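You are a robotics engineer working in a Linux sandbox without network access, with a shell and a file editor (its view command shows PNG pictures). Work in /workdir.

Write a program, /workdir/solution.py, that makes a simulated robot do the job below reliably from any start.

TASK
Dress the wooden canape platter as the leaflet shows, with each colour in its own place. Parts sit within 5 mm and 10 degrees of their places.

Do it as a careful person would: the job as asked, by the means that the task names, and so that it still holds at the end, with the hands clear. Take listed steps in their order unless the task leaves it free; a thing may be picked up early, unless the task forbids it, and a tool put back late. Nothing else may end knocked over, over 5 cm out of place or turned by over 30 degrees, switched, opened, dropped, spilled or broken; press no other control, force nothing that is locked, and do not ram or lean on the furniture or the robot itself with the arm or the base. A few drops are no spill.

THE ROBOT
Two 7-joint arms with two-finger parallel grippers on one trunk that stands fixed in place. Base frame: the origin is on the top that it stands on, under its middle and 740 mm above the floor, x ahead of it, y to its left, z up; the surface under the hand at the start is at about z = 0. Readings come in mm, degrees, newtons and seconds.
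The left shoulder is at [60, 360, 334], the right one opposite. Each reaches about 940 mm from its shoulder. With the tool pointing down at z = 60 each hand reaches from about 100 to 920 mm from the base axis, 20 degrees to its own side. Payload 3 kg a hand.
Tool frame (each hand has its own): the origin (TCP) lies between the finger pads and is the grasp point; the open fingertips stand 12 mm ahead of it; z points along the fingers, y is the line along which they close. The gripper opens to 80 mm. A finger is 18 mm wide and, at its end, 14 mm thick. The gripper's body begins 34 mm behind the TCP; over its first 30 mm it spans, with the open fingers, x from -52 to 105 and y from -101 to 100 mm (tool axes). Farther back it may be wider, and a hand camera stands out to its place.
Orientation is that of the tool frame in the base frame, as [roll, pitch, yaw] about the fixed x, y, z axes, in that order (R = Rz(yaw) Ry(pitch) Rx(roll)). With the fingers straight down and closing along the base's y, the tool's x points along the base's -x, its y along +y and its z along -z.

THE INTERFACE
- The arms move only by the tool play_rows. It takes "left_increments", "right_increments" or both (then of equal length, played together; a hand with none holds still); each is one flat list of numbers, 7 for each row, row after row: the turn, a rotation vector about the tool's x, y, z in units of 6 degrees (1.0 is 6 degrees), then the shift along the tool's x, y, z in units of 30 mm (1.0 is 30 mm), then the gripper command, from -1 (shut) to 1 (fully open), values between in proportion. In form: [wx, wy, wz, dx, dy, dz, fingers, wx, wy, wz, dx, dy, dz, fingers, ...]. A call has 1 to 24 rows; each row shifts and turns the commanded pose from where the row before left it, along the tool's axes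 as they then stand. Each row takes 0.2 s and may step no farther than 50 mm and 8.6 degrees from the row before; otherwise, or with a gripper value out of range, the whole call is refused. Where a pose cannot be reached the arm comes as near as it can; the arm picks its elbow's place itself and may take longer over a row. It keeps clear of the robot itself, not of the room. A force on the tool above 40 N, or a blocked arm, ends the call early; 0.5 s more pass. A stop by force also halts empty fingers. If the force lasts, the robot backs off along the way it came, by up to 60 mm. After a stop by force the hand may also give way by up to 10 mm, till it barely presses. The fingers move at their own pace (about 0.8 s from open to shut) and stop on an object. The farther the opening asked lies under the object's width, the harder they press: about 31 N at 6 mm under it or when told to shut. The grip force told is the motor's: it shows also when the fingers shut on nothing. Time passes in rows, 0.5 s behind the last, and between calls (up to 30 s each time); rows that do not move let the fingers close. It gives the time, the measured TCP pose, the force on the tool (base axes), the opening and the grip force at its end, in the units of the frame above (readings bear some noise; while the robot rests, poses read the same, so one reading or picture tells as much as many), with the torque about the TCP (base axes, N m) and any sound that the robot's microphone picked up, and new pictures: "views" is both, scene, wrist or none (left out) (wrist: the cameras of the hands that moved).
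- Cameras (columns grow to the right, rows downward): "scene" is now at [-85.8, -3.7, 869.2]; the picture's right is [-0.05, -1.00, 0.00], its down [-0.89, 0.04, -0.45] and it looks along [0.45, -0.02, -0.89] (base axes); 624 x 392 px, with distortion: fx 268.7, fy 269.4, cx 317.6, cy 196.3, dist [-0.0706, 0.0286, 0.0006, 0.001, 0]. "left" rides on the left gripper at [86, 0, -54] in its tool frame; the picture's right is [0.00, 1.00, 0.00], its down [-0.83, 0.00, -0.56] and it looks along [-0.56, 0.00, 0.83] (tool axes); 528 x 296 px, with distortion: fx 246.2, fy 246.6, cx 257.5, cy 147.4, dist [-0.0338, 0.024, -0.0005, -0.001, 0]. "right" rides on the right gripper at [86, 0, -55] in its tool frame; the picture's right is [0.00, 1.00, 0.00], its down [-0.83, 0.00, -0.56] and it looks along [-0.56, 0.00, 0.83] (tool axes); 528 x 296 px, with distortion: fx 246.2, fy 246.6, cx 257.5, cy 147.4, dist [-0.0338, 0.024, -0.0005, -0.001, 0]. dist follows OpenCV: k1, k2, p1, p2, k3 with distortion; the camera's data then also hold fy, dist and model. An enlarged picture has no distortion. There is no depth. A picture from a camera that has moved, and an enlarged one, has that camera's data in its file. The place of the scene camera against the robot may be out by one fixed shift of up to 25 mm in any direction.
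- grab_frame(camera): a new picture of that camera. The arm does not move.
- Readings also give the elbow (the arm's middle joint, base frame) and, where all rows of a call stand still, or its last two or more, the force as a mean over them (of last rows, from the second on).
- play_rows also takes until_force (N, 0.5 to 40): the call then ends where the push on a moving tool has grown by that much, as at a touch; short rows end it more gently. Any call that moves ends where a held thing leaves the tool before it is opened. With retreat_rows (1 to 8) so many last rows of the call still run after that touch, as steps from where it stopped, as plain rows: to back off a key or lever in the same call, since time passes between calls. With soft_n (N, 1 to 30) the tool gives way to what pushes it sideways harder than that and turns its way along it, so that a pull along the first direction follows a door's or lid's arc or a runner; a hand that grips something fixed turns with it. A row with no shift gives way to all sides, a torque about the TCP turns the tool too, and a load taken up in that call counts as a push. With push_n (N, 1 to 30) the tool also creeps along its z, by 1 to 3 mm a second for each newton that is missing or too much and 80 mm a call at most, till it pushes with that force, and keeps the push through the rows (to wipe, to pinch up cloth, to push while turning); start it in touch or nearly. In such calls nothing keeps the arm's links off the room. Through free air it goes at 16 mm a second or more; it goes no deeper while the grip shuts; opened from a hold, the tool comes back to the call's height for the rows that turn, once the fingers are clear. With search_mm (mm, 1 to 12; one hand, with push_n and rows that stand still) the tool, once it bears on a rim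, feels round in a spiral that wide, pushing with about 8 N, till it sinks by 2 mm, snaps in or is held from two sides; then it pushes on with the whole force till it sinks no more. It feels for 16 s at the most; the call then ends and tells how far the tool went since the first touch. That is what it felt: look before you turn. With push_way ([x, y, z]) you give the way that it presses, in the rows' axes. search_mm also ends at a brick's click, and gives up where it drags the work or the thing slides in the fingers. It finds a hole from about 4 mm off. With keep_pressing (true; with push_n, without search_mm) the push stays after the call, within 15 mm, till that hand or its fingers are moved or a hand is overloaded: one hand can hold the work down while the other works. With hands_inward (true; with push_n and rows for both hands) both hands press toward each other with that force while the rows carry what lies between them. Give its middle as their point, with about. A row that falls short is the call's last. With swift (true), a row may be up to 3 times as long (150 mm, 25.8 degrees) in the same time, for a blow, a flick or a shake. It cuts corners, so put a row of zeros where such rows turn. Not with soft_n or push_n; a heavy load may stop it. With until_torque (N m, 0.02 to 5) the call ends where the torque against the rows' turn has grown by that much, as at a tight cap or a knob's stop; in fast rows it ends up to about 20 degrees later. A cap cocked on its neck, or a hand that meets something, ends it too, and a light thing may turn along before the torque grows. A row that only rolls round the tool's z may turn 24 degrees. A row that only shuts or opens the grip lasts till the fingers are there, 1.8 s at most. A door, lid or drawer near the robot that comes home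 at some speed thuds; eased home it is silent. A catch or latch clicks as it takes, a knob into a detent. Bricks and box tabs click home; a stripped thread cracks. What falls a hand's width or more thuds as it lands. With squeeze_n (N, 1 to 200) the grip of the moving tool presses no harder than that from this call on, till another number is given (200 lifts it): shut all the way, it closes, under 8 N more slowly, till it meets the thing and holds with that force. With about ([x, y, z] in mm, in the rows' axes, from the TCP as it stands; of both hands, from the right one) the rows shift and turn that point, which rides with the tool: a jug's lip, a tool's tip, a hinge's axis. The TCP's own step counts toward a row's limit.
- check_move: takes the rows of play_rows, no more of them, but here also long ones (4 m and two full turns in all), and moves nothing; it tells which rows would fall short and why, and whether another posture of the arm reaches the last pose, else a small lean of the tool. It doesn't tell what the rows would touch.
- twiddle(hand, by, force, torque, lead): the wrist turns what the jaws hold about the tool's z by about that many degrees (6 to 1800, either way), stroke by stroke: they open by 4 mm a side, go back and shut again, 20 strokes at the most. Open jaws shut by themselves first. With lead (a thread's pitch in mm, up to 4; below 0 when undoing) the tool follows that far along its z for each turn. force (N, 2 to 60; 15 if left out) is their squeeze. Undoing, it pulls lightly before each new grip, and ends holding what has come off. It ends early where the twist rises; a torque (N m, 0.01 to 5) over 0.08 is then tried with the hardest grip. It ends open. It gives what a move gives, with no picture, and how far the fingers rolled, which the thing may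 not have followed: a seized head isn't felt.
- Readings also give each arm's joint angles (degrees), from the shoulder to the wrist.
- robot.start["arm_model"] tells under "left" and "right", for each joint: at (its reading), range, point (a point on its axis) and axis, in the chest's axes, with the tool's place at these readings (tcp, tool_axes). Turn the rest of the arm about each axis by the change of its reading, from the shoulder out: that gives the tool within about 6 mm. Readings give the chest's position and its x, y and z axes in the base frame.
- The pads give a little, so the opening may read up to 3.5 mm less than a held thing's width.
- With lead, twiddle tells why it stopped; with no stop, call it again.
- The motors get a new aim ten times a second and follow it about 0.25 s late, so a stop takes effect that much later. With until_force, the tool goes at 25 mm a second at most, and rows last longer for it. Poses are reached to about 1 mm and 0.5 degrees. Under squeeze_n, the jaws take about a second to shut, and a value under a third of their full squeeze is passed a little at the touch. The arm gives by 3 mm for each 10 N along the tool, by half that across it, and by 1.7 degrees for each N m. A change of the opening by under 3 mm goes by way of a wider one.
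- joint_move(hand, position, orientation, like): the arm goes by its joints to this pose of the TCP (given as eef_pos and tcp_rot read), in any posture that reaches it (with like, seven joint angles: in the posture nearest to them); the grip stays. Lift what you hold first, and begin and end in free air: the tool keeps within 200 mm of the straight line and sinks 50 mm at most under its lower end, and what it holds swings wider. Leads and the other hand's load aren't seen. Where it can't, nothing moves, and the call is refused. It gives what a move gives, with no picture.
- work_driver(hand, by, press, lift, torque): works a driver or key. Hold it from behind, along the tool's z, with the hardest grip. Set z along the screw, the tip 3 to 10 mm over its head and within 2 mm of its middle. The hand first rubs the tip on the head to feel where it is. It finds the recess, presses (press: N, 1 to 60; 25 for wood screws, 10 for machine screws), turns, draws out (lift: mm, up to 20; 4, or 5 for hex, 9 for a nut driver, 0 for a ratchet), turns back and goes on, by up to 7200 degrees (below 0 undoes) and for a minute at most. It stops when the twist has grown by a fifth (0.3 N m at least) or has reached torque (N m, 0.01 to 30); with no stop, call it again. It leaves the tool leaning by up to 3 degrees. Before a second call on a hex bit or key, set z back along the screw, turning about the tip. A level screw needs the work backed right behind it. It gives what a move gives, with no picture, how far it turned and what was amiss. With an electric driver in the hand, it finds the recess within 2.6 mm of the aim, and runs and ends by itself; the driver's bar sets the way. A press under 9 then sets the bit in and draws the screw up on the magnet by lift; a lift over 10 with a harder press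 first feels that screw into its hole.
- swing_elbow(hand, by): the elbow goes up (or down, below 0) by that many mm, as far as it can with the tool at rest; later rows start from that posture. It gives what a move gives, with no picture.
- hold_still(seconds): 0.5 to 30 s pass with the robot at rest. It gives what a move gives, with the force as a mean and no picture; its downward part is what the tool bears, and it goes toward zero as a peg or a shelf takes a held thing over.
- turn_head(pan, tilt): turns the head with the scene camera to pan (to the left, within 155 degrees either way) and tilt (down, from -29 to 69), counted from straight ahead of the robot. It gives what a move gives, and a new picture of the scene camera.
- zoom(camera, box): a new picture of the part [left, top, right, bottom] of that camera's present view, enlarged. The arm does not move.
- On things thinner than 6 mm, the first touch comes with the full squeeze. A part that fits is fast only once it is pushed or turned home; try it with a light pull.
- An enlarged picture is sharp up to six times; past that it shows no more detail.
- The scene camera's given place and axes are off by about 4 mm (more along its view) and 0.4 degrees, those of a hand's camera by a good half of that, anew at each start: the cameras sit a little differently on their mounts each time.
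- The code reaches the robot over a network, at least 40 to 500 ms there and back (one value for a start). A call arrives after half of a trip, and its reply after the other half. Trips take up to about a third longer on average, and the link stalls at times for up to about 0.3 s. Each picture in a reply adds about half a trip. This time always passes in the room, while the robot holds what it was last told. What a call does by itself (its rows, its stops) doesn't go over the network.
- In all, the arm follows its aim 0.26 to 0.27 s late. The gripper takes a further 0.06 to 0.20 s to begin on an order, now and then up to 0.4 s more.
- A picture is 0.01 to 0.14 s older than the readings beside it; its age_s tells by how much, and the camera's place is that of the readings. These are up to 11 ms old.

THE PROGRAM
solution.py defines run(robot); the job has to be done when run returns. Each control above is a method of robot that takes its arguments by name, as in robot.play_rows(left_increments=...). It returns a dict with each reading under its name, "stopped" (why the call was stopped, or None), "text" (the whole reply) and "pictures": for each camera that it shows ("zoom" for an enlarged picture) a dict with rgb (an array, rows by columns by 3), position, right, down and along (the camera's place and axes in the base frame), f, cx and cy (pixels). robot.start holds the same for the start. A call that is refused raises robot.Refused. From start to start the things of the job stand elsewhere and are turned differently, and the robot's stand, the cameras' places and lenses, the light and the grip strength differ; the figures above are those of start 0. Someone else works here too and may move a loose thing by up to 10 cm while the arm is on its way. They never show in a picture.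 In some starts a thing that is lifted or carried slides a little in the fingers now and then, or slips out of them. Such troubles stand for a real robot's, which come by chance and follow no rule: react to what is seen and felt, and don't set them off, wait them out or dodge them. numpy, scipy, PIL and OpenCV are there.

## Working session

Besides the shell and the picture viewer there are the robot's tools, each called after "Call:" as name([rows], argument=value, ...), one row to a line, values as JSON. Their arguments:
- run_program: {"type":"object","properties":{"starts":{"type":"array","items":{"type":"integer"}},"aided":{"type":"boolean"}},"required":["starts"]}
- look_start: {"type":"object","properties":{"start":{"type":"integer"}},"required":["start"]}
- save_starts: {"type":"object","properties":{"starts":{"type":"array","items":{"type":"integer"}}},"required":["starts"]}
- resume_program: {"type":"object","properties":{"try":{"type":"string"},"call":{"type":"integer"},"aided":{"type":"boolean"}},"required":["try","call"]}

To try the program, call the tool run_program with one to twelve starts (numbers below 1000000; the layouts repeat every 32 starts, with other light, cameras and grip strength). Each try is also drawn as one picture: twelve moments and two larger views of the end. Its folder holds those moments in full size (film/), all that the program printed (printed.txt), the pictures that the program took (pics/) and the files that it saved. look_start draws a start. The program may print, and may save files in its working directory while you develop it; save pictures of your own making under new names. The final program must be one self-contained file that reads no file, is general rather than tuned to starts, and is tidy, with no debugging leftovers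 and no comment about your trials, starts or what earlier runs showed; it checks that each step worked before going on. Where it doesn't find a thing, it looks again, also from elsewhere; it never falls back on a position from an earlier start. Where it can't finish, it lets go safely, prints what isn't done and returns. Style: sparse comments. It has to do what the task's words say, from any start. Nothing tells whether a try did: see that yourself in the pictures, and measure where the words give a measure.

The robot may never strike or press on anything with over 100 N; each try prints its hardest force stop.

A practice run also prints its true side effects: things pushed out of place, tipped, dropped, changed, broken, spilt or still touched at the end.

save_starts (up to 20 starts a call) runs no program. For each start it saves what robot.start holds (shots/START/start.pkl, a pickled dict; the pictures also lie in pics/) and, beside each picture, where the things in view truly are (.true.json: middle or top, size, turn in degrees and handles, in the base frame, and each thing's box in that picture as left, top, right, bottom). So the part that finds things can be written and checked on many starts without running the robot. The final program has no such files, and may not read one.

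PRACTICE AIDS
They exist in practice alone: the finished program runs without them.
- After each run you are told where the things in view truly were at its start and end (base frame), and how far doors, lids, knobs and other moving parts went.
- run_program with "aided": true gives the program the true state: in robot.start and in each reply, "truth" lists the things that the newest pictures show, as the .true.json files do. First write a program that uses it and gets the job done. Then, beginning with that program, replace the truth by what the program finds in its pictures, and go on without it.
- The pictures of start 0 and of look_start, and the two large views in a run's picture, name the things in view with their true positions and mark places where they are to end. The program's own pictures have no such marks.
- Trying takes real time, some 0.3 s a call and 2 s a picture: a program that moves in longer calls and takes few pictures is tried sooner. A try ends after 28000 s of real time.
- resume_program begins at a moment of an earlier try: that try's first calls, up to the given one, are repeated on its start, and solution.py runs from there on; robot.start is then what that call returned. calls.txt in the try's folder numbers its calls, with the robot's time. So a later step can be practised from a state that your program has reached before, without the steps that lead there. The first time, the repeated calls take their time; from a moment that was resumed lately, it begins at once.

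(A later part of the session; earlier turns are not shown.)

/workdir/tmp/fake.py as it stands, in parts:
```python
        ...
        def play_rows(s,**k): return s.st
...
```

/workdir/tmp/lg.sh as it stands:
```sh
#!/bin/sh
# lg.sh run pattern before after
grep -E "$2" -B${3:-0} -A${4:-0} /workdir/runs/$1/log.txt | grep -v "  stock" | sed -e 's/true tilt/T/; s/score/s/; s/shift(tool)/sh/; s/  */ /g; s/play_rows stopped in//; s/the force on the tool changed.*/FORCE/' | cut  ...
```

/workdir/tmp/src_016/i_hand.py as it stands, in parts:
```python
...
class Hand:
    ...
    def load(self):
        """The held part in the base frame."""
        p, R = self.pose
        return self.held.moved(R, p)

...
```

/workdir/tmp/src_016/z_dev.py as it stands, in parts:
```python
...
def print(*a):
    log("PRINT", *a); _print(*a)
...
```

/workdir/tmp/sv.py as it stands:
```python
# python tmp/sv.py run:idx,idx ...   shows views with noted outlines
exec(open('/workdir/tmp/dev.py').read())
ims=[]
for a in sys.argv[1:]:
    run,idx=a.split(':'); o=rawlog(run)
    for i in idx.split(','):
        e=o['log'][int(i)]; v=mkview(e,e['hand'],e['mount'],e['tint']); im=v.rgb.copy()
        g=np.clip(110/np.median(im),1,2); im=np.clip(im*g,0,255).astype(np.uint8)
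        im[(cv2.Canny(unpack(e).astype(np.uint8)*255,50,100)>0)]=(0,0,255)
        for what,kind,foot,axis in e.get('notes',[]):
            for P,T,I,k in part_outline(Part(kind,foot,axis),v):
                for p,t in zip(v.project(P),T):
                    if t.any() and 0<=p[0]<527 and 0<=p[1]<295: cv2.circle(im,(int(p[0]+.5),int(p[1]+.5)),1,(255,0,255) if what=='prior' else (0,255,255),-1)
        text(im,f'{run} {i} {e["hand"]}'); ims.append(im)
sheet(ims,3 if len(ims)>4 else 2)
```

```bash
cd /workdir; python tmp/an.py 016_start6 | cut -c1-190 | head -24; echo; tmp/lg.sh 016_start1 "not caught" 5 3; echo; tmp/lg.sh 016_start9 "FORCE|force on the tool" 5 3;  echo; tmp/lg.sh 016_start23 "FORCE|force on the tool|not caught" 4 2; echo; tmp/lg.sh 016_start5 "not caught" 4 2
```

```text
v3 platter [353 -350.3 -91.7] [0.9 0.9] 2.884892728902106
v19 platter [352.1 -350.7 -90.8] [1] 2.571979860679902
v38 STOP play_rows (right hand): the held thing left the tool; the commanded pose is now the m
v38 PRINT the beetroot slipped out of the fingers
v39 placed beetroot right [321.6 -386.3 29.5] tilt 0.0 s 0.00 | off [0 0 0]
v41 hover beetroot right [487.7 -386.7 10.8] tilt 0.1 s 0.30 err [0.7 -1.7 -4.2] T 90 
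v42 held beetroot right [318.6 -384.8 90] tilt 1.2 s 0.71 err [1.6 -0.8 -8] T 90 | sh [0.3 0.1 5.2] prior err [4.1 -1.9 -3.6] open 21.9 s0 0.23
v43 held beetroot right [320.7 -386.1 94.4] tilt 0.2 s 0.69 err [1.7 -0.1 -7.6] T 90 | sh [0.3 0 0.5] prior err [2.2 -0.2 -7.3] open 21.9 s0 0.69
v44 placed beetroot right [320.4 -385.1 29.5] tilt 0.0 s 0.44 err [-0.6 0.9 -4.5] T 90 | off [-1.2 1.2 -0]
v49 placed beetroot right [320 -385.4 29.5] tilt 0.0 s 0.62 err [-1 0.6 -4.5] T 90 | off [-1.6 0.9 0]
v50 plan mozzarella right [630.4 -598 12.3] ((49.4), True_, ([8, 43, -90]), 47)
v51 hover mozzarella right [630.1 -599.9 11.5] tilt 0.0 s 0.38 err [0.1 -0.9 0.5] T 0 
v52 held mozzarella right [323.3 -242.2 111.4] tilt 11.8 s 0.24 err [1.3 -0.2 0.4] T 1 | sh [0.4 -0.2 0.2] prior err [1 -0.3 0.7] open 21.7 s0 0.24
v60 lowered [-0.3 0.2 14.4] True
v61 PRINT the mozzarella does not go into its place
v61 aside [595.8 -6.8 19.1]
v61 lowered [0 0.4 4.6] True
v66 lowered [1.6 0.8 12.9] True
v67 PRINT the mozzarella does not go into its place
v67 aside [595.7 -6.4 18]
v70 lowered [0.2 -0.7 13.1] True
v71 PRINT the mozzarella does not go into its place
v71 aside [595.8 -6.7 18.7]
v78 lowered [-0.7 0.8 13.4] True

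[137s v17] placed tart right [359.6 35.1 22.2] tilt 0.0 yaw 63.4 s 1.00 err [-0.4 0.1 -0.8] T 0 yaw -49.0 | off [-0.1 -0.5 -0. ]
[151s v18] plan tart right [ 97.3 197.9 7.6] (np.float64(4.1), np.True_, array([ -8., 23., -97.]), 73)
[158s v19] hover tart right [ 98. 199. 6.9] tilt 0.1 yaw 178.0 s 0.94 err [-0. 1. -1.1] T 0 yaw 86.0 
[165s v19] lowered [0.3 0.1 1.3] False
[171s v19] shut 0.2
[174s v19] PRINT the tart was not caught
[187s v20] plan tart right [333.9 392.9 7.3] (np.float64(4.1), np.True_, array([ 0., 24., -97.]), 73)
[196s v21] hover tart right [335. 393.6 6.9] tilt 0.0 yaw -50.9 s 0.74 err [-0. 0.6 -1.1] T 0 yaw 34.0 
[203s v21] lowered [-0.5 -0.6 -1. ] False

[196s v21] plan tart right [133.6 212.7 7.2] (np.float64(4.2), np.True_, array([-16., 19., -97.]), 73)
[204s v22] hover tart right [132.3 214.3 6.8] tilt 0.1 yaw -143.9 s 0.89 err [-0.7 1.3 -1.2] T 0 yaw -69.0 
[210s v22] lowered [-1.1 -0.3 -0.2] False
[213s v22] shut 48.0
[221s v23] held tart right [ 373.7 -210.4 87.7] tilt 1.1 yaw 28.4 s 1.00 err [-0.3 -0.4 -0.3] T 0 yaw 10.0 | sh [ 0.5 -0. -1. ] prior tilt 0.0 yaw 160.6 err [-1. -0.8 -1.1] tru open 48.0 s0 1.00
[228s v23] stopped  row 8 (right hand): the force on the tool passed its limit at 40 N (the readings are from after the stop); the commanded pose is now the me
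[228s v23] lowered [-0.6 -0.1 1.1] True
[231s v24] placed tart right [ 373.2 -210. 22.2] tilt 0.0 yaw 81.8 s 0.96 err [-0.8 0. -0.8] T 0 yaw 11.0 | off [-0.1 0.7 -0. ]
[240s v25] platter [ 399.5 -101.4 -87.5] [1.] 1.0064695648986173

[155s v17] hover tart right [113.3 35.5 6.4] tilt 0.1 yaw -155.2 s 0.74 err [-0.7 1.5 -1.6] T 0 yaw 73.0 
[162s v17] lowered [ 1.2 0.9 -0.3] False
[165s v17] shut 48.5
[171s v18] held tart right [ 344.2 -126.9 88.5] tilt 1.1 yaw 59.4 s 1.00 err [-0.8 -0.9 -0.5] T 1 yaw 135.0 | sh [ 0.2 0. -1.1] prior tilt 0.4 yaw 106.8 err [-1.2 -1.2 -1.5] tru open 48.5 s0 1.00
[179s v18] stopped  row 8 (right hand): the force on the tool passed its limit at 40 N (the readings are from after the stop); the commanded pose is now the me
[179s v18] lowered [-0.6 -0.9 1.2] True
[182s v19] placed tart right [ 344. -127.3 22.3] tilt 0.0 yaw 30.8 s 0.96 err [ 0. 0.7 -0.7] T 0 yaw 135.0 | off [0.1 0.2 0. ]
--
[250s v25] plan beetroot right [255.8 -81.3 10.7] (np.float64(2.8), np.True_, array([ -0., -0., -100.]), 53)
[258s v26] hover beetroot right [256.5 -79.7 9.6] tilt 0.1 yaw 24.6 s 0.87 err [ 0.5 0.3 -1.4] T 0 yaw 167.0 
[265s v26] lowered [-0.1 -0.2 0.6] False
[269s v26] shut 0.0
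[272s v26] PRINT the beetroot was not caught
[298s v27] plan beetroot right [ 462. -512.7 10.8] (np.float64(2.1), np.True_, array([ -0., -0., -100.]), 53)
[305s v28] hover beetroot right [ 462.6 -512.2 9.8] tilt 0.1 yaw 42.9 s 0.97 err [ 0.6 -0.2 -1.2] T 0 yaw 71.0 

[90s v10] plan tart right [151.9 142.9 8. ] (np.float64(2.5), np.True_, array([ 0., 0., -100.]), 73)
[97s v11] hover tart right [153.2 142.7 7.3] tilt 0.0 yaw 19.2 s 0.91 err [ 0.2 -0.3 -0.7] T 0 yaw -110.0 
[105s v11] lowered [ 0.6 -0.3 -1.2] False
[111s v11] shut 0.2
[114s v11] PRINT the tart was not caught
[128s v12] plan tart right [117.3 252.2 7.9] (np.float64(22.8), False, array([-18., 48., -86.]), 73)
[149s v13] hover tart right [118.1 252.8 7.2] tilt 0.0 yaw -120.7 s 0.74 err [ 0.1 0.8 -0.8] T 0 yaw -96.0 
```

```bash
cd /workdir; cat runs/016_start9/printed.txt | cut -c1-300; grep -n -i -E "force on the tool passed|40 N" runs/016_start9/calls.txt | cut -c1-400; sed -n 1,6p runs/016_start9/calls.txt | cut -c1-200; grep -l "passed its limit" runs/01[3-6]*/log.txt; grep -h "passed its limit" -A1 runs/01[3-6]*/log.txt | cut -c1-100 | head -40
```

```text
The platter is dressed.
1 1.8 s play_rows
2 4.0 s joint_move
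3 5.4 s joint_move
4 7.2 s play_rows
5 8.9 s joint_move
6 8.9 s grab_frame
runs/013_start5/log.txt
runs/014_start5/log.txt
runs/016_start23/log.txt
runs/016_start9/log.txt
right -90 42 stopped (right hand): the force on the tool passed its limit at 40 N (the readings are 
right -60 -26 stopped (right hand): the force on the tool passed its limit at 40 N (the readings are
right (60, 360) -60 0 q [ 32.  26.  43. 129. -32.  35. -20.] right hand would fall short: row 12, 13
--
[450s v41] stopped joint_move stopped (right hand): the force on the tool passed its limit at 40 N (
[450s v41] PRINT stopped (right hand): the force on the tool passed its limit at 40 N (the readings 
[474s v41] posture right [-160.   48.  -84.   51.   88.   56.   19.] [ 111.  -84.  -39.    4. -117. 
--
[179s v18] stopped play_rows stopped in row 8 (right hand): the force on the tool passed its limit a
[179s v18] lowered [-0.6 -0.9  1.2] True
--
[228s v23] stopped play_rows stopped in row 8 (right hand): the force on the tool passed its limit a
[228s v23] lowered [-0.6 -0.1  1.1] True
```

```bash
cd /workdir; python tmp/sv.py 016_start6:39,40,41,42,44,49 016_start9:23,24 016_start23:18
```

```text
(no output)
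```

View /workdir/tmp/g.png

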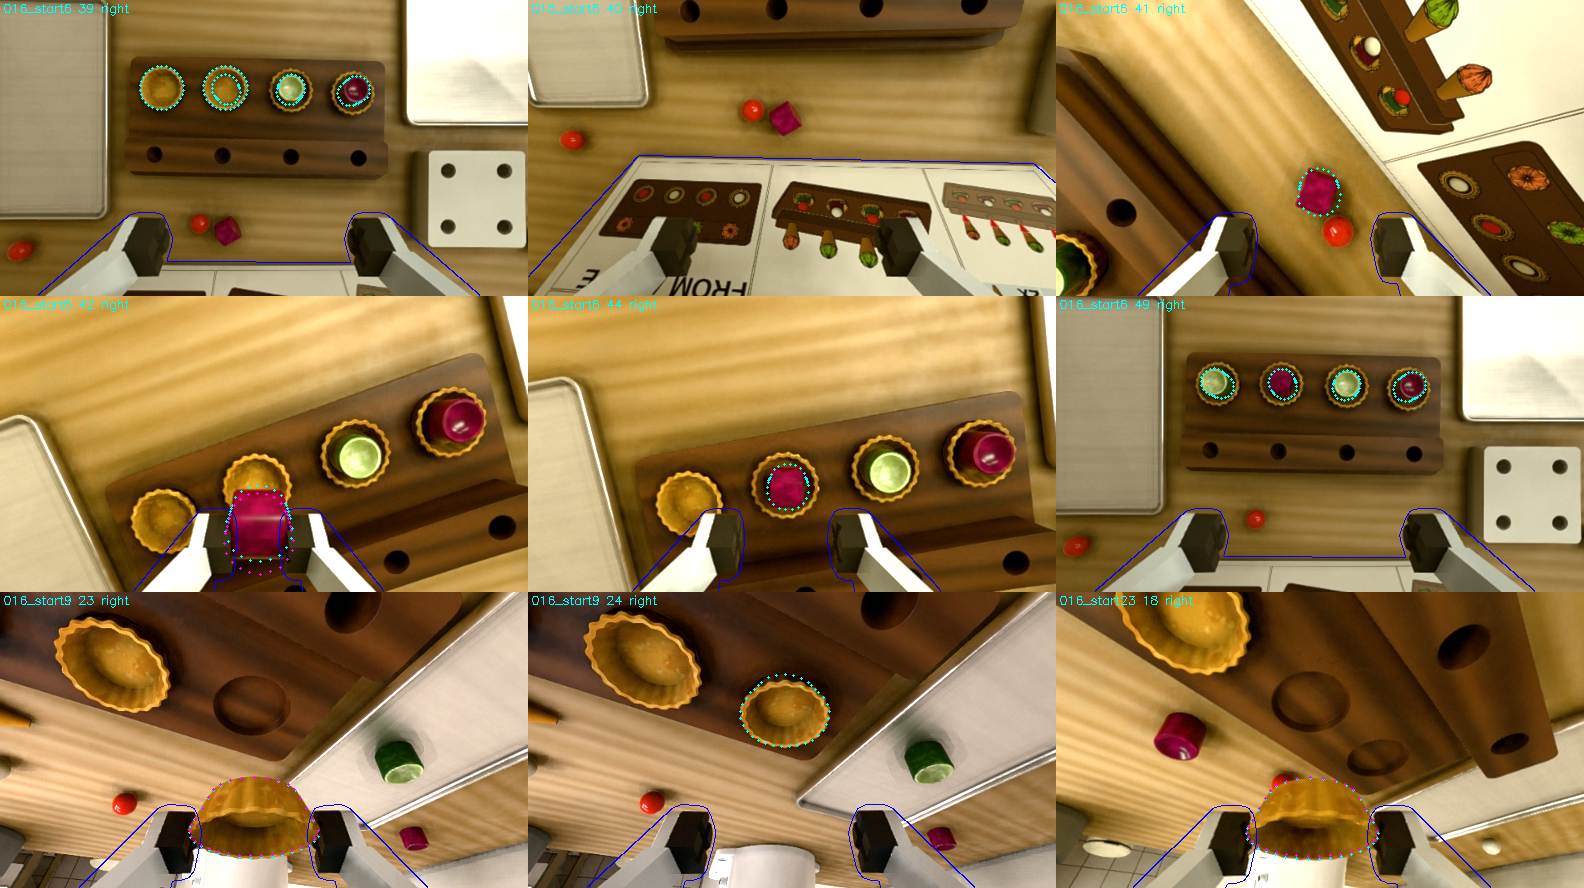

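```bash
cd /workdir; awk '$2>217 && $2<232' runs/016_start9/calls.txt; cat > solution.py <<'E'
import numpy as np
from scipy.spatial.transform import Rotation
def run(robot):
    s = robot.start
    print(s["right_eef_pos"], s["right_tcp_rot"], s["right_ft_force"], s["right_opening"], s["right_joint angles"])
    for k in range(9):
        R = Rotation.from_euler("xyz", s["right_tcp_rot"], degrees=True).as_matrix()
        s = robot.play_rows(right_increments=[0, 0, 0, *(np.array([0, 0, -1.0]) @ R / 30), -1], until_force=3)
        print(s["right_eef_pos"], s["right_ft_force"], s["right_wrist_torque"], s["right_opening"], (s["stopped"] or "")[:100])
        if s["stopped"]: print(s["text"][:600]); break
E
```

```text
107 218.2 s joint_move
108 220.7 s joint_move
109 220.8 s grab_frame
110 221.7 s play_rows
111 224.7 s play_rows
112 225.5 s play_rows
113 227.9 s play_rows
114 229.1 s play_rows
115 231.1 s play_rows
116 231.1 s grab_frame
```

Call:
resume_program(try="016_start9", call=112, aided=true)

```text
start 9: the program ran to its end; ended at 229 s after 8 calls; force stops 0; side effects: cb board is still touched; cb shell2 is still touched; picture: runs/019_start9/film.png
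truly, at the start (base frame, mm): canape platter middle [399.0, -100.0, 24.0], turned -88.0 degrees; tart shell middle [361.0, 222.0, 12.0], turned -20.0 degrees; beetroot cup middle [270.0, -508.0, 11.0], turned -91.0 degrees; mozzarella pearl middle [203.0, -53.0, 11.0], turned -171.0 degrees; salmon cone middle [278.0, -38.0, 11.0], turned 170.0 degrees; tart shell middle [277.0, 133.0, 12.0], turned 107.0 degrees; cucumber cup middle [527.0, -206.0, 11.0], turned -10.0 degrees; cherry tomato middle [193.0, -158.0, 11.0], turned -178.0 degrees; avocado cone middle [538.0, 54.0, 11.0], turned 177.0 degrees; tart shell middle [133.0, 213.0, 8.0], turned -69.0 degrees; beetroot cup middle [543.0, -477.0, 11.0], turned 73.0 degrees; mozzarella pearl middle [632.0, -421.0, 11.0], turned -45.0 degrees; avocado cone middle [601.0, 269.0, 11.0], turned 165.0 degrees; tart shell middle [357.0, 133.0, 12.0], turned 141.0 degrees; cucumber cup middle [375.0, -339.0, 15.0], turned 175.0 degrees; cherry tomato middle [643.0, -356.0, 11.0], turned 147.0 degrees
truly, at the end (base frame, mm): canape platter middle [399.0, -100.0, 24.0], turned -88.0 degrees; tart shell middle [370.0, -139.0, 23.0], turned -26.0 degrees; beetroot cup middle [270.0, -508.0, 11.0], turned -91.0 degrees; mozzarella pearl middle [203.0, -53.0, 11.0], turned -171.0 degrees; salmon cone middle [278.0, -38.0, 11.0], turned 170.0 degrees; tart shell middle [366.0, -67.0, 23.0], turned 105.0 degrees; cherry tomato middle [193.0, -158.0, 11.0], turned -178.0 degrees; avocado cone middle [538.0, 54.0, 11.0], turned 177.0 degrees; tart shell middle [375.0, -211.0, 24.0], turned 11.0 degrees; beetroot cup middle [543.0, -477.0, 11.0], turned 73.0 degrees; avocado cone middle [601.0, 269.0, 11.0], turned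 165.0 degrees; tart shell middle [361.0, 3.0, 26.0], turned 133.0 degrees; cucumber cup middle [375.0, -339.0, 15.0], turned 175.0 degrees; salmon cone middle [193.0, 33.0, 11.0], turned -137.0 degrees; garnish tray middle [390.0, -358.0, 6.0], turned -90.0 degrees; canape leaflet middle [679.0, -100.0, 133.0], turned -90.0 degrees
[373.9, -211.5, 40.2] [180.0, 13.6, 29.5] [0.5, 0.3, 0.6] 48.0 [0.1, 14.8, 21.9, 154.7, -16.8, 26.1, -171.6]
[373.8, -211.3, 38.9] [-0.1, -1.1, 0.3] [-0.02, 0.0, 0.0] 48.0 
[373.8, -211.2, 37.9] [-0.5, 0.1, -0.4] [-0.01, 0.01, -0.01] 48.0 
[373.7, -212.1, 37.0] [-0.2, -0.9, -0.4] [0.03, 0.04, -0.02] 48.0 
[373.7, -212.1, 37.0] [-0.5, 0.3, 0.2] [-0.01, -0.03, 0.0] 48.0 
[373.7, -211.9, 35.9] [0.2, 0.4, -0.7] [0.02, -0.01, 0.0] 48.0 
[373.5, -211.8, 34.9] [-0.2, -0.4, -1.4] [0.02, -0.01, -0.01] 48.0 
[373.1, -212.0, 34.0] [-1.2, -0.2, 2.9] [0.01, 0.04, 0.0] 48.0 
[373.2, -211.9, 34.0] [-1.0, 0.2, -0.2] [0.0, 0.0, 0.01] 48.0 stopped in row 1 (right hand): the force on the tool changed by as much as was asked; the commanded 
clock: 228.6
left_eef_pos: [332.9, 359.1, 598.0]
left_tcp_rot: [-180.0, -15.1, 179.8]
left_ft_force: [0.3, 0.6, 0.4]
left_wrist_torque: [0.02, -0.02, 0.04]
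left_opening: 80.2
left_grasp_force: 0.1
left_joint angles: [0.0, -33.9, 0.1, 109.0, 0.0, 120.0, -0.1]
left_elbow: [-49.4, 360.8, 640.8]
right_eef_pos: [373.2, -211.9, 34.0]
right_tcp_rot: [180.0, 13.6, 29.5]
right_ft_force: [-1.0, 0.2, -0.2]
right_wrist_torque: [0.0, 0.0, 0.01]
right_opening: 48.0
right_grasp_force: 9.8
right_joint angles: [0.5, 16.0, 21.0, 154.5, -18.1, 25.2, -170.6]
right_elbow: [222.0, -327.8, 619.3]
right joints allow
```

```bash
cd /workdir; cat > solution.py <<'E'
import numpy as np
from scipy.spatial.transform import Rotation
def run(robot):
    s = robot.start
    R = Rotation.from_euler("xyz", s["right_tcp_rot"], degrees=True).as_matrix()
    for k in range(6):
        d = 32.9 - s["right_eef_pos"][2]
        s = robot.play_rows(right_increments=[0, 0, 0, *(np.array([0, 0, d / 8]) @ R / 30), -1] * 8, until_force=3)
        print(s["right_eef_pos"], s["right_ft_force"], s["right_wrist_torque"], s["right_opening"], (s["stopped"] or "")[:100])
        s = robot.play_rows(right_increments=[0, 0, 0, *(np.array([0, 0, 40.2 - s["right_eef_pos"][2]]) @ R / 30), -1])
E
```

```text
(no output)
```

Call:
resume_program(try="016_start9", call=112, aided=true)

```text
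start 9: the program ran to its end; ended at 241 s after 12 calls; force stops 0; side effects: cb shell2 is still touched; picture: runs/020_start9/film.png
truly, at the start (base frame, mm): canape platter middle [399.0, -100.0, 24.0], turned -88.0 degrees; tart shell middle [361.0, 222.0, 12.0], turned -20.0 degrees; beetroot cup middle [270.0, -508.0, 11.0], turned -91.0 degrees; mozzarella pearl middle [203.0, -53.0, 11.0], turned -171.0 degrees; salmon cone middle [278.0, -38.0, 11.0], turned 170.0 degrees; tart shell middle [277.0, 133.0, 12.0], turned 107.0 degrees; cucumber cup middle [527.0, -206.0, 11.0], turned -10.0 degrees; cherry tomato middle [193.0, -158.0, 11.0], turned -178.0 degrees; avocado cone middle [538.0, 54.0, 11.0], turned 177.0 degrees; tart shell middle [133.0, 213.0, 8.0], turned -69.0 degrees; beetroot cup middle [543.0, -477.0, 11.0], turned 73.0 degrees; mozzarella pearl middle [632.0, -421.0, 11.0], turned -45.0 degrees; avocado cone middle [601.0, 269.0, 11.0], turned 165.0 degrees; tart shell middle [357.0, 133.0, 12.0], turned 141.0 degrees; cucumber cup middle [375.0, -339.0, 15.0], turned 175.0 degrees; cherry tomato middle [643.0, -356.0, 11.0], turned 147.0 degrees
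truly, at the end (base frame, mm): canape platter middle [399.0, -100.0, 24.0], turned -88.0 degrees; tart shell middle [370.0, -139.0, 23.0], turned -26.0 degrees; beetroot cup middle [270.0, -508.0, 11.0], turned -91.0 degrees; mozzarella pearl middle [203.0, -53.0, 11.0], turned -171.0 degrees; salmon cone middle [278.0, -38.0, 11.0], turned 170.0 degrees; tart shell middle [366.0, -67.0, 23.0], turned 105.0 degrees; cucumber cup middle [527.0, -206.0, 11.0], turned -10.0 degrees; cherry tomato middle [193.0, -158.0, 11.0], turned -178.0 degrees; avocado cone middle [538.0, 54.0, 11.0], turned 177.0 degrees; tart shell middle [375.0, -210.0, 29.0], turned 11.0 degrees; beetroot cup middle [543.0, -477.0, 11.0], turned 73.0 degrees; mozzarella pearl middle [632.0, -421.0, 11.0], turned -45.0 degrees; avocado cone middle [601.0, 269.0, 11.0], turned 165.0 degrees; tart shell middle [361.0, 3.0, 26.0], turned 133.0 degrees; cucumber cup middle [375.0, -339.0, 15.0], turned 175.0 degrees; salmon cone middle [193.0, 33.0, 11.0], turned -137.0 degrees
[373.8, -210.5, 33.9] [-0.2, -1.1, 0.4] [-0.02, 0.0, 0.0] 48.0 stopped in row 8 (right hand): the force on the tool changed by as much as was asked; the commanded 
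[373.2, -211.2, 34.1] [-0.4, -0.9, 0.0] [0.04, 0.05, -0.02] 48.0 stopped in row 8 (right hand): the force on the tool changed by as much as was asked; the commanded 
[373.6, -211.2, 34.1] [-0.7, 0.6, -0.6] [-0.02, -0.04, 0.0] 48.0 stopped in row 8 (right hand): the force on the tool changed by as much as was asked; the commanded 
[373.2, -211.5, 34.0] [-1.3, 0.2, 1.0] [0.05, 0.02, 0.02] 48.0 stopped in row 8 (right hand): the force on the tool changed by as much as was asked; the commanded 
[373.0, -211.9, 34.0] [-0.8, 0.4, 2.0] [0.05, 0.02, 0.04] 48.0 
[373.3, -211.0, 34.3] [0.1, -0.6, 0.1] [0.01, 0.0, 0.0] 48.0
```

```bash
cd /workdir; python tmp/an.py 016_start9 8 26 all | cut -c1-170 | grep -v -E "shut|plan"; python - <<'E'
import pickle,glob,numpy as np
for r in sorted(glob.glob('/workdir/runs/01[456]_*/out.pkl')):
    L=pickle.load(open(r,'rb'))['log']; T={}
    for e in L[-12:]:
        for t in e['truth'] or []:
            if t['name']=='tart shell' and t['centre'][2]>20: T[round(t['centre'][1]/20)]=(t['centre'][2],t['tilt'])
    print(r.split('/')[-2],list(T.values()))
E
```

```text
v8 platter [398.8 -101.5 -87.6] [([399.0, -100.0, 24.0], -88.0)]
v10 hover tart right [358.6 134.6 9.1] tilt 0.1 s 0.89 err [1.6 1.6 -2.9] T 0 
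v10 lowered [0.2 -0.1 0.1] False
v11 held tart right [363.7 4.8 88] tilt 1.2 s 0.88 err [1.7 0.8 -2] T 0 | sh [0.6 0.1 -1.1] prior err [2.2 1.1 -3.1] open 48.9 s0 0.88
v11 lowered [-0.2 0.4 2.2] True
v12 placed tart right [364.1 5.4 22.2] tilt 0.0 s 1.00 err [0.1 0.4 -0.8] T 0 | off [-0.1 0.2 -0]
v14 hover tart right [278.7 134.4 9] tilt 0.1 s 0.89 err [1.7 1.4 -3] T 0 
v14 lowered [-0.3 -0.8 -0.2] False
v15 held tart right [367.5 -67.1 87.8] tilt 0.4 s 0.58 err [1.5 0.9 -2.2] T 0 | sh [0.1 0 -0.9] prior err [1.6 1 -3] open 49.1 s0 0.58
v15 lowered [-0.3 0.4 0.3] False
v16 placed tart right [366.7 -66.9 22.3] tilt 0.0 s 1.00 err [0.7 0.1 -0.7] T 0 | off [-0.5 -0 0]
v18 hover tart right [362.2 223.5 9.4] tilt 0.1 s 0.94 err [1.2 1.5 -2.6] T 0 
v18 lowered [0 0.1 1.8] True
v19 held tart right [370.1 -139.7 88.2] tilt 1.1 s 0.88 err [1.1 1.3 -0.8] T 0 | sh [0.6 -0.2 -1] prior err [1.3 1.9 -1.8] open 48.2 s0 0.88
v19 lowered [0.5 -0.8 2.7] True
v20 placed tart right [370.7 -138.8 22.2] tilt 0.0 s 1.00 err [0.7 0.2 -0.8] T 0 | off [0.4 -0 -0]
v22 hover tart right [132.3 214.3 6.8] tilt 0.1 s 0.89 err [-0.7 1.3 -1.2] T 0 
v22 lowered [-1.1 -0.3 -0.2] False
v23 held tart right [373.7 -210.4 87.7] tilt 1.1 s 1.00 err [-0.3 -0.4 -0.3] T 0 | sh [0.5 -0 -1] prior err [-1 -0.8 -1.1] open 48.0 s0 1.00
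v23 STOP play_rows (right hand): the force on the tool passed its limit at 40 N (the readings 
v23 lowered [-0.6 -0.1 1.1] True
v24 placed tart right [373.2 -210 22.2] tilt 0.0 s 0.96 err [-0.8 0 -0.8] T 0 | off [-0.1 0.7 -0]
v25 platter [399.5 -101.4 -87.5] [1] 1.0064695648986173
v25 placed tart right [363.6 4.5 22.2] tilt 0.0 s 1.00 err [-0.4 -0.5 -0.8] T 0 | off [-0.6 -0.6 -0]
v25 placed tart right [366.7 -67.6 22.2] tilt 0.0 s 1.00 err [0.7 -0.6 -0.8] T 0 | off [-0.6 -0.8 -0]
v25 placed tart right [370.7 -139.9 22.2] tilt 0.0 s 1.00 err [0.7 -0.9 -0.8] T 0 | off [0.4 -1.2 -0]
v25 placed tart right [374.9 -211.2 22.2] tilt 0.0 s 1.00 err [0.9 -1.2 -0.8] T 0 | off [1.5 -0.5 -0]
014_start0 [(23.0, 0), (23.0, 0), (23.0, 0), (23.0, 0)]
014_start23 [(23.0, 0), (23.0, 0), (23.0, 0), (23.0, 0)]
014_start5 [(23.0, 0), (23.0, 0), (23.0, 0)]
016_start0 [(23.0, 0), (23.0, 0), (23.0, 0), (23.0, 0)]
016_start1 [(23.0, 0), (23.0, 0), (23.0, 0), (23.0, 0)]
016_start10 [(23.0, 0), (23.0, 0), (23.0, 0), (23.0, 0)]
016_start23 [(23.0, 0), (23.0, 0), (23.0, 0), (23.0, 0)]
016_start3 [(23.0, 0), (23.0, 0), (23.0, 0), (23.0, 0)]
016_start4 [(23.0, 0)]
016_start5 [(23.0, 0), (23.0, 0), (23.0, 0), (23.0, 0)]
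016_start6 [(23.0, 0), (23.0, 0), (23.0, 0), (23.0, 0)]
016_start8 [(23.0, 0)]
016_start9 [(23.0, 0), (23.0, 0), (23.0, 0), (23.0, 0)]
```

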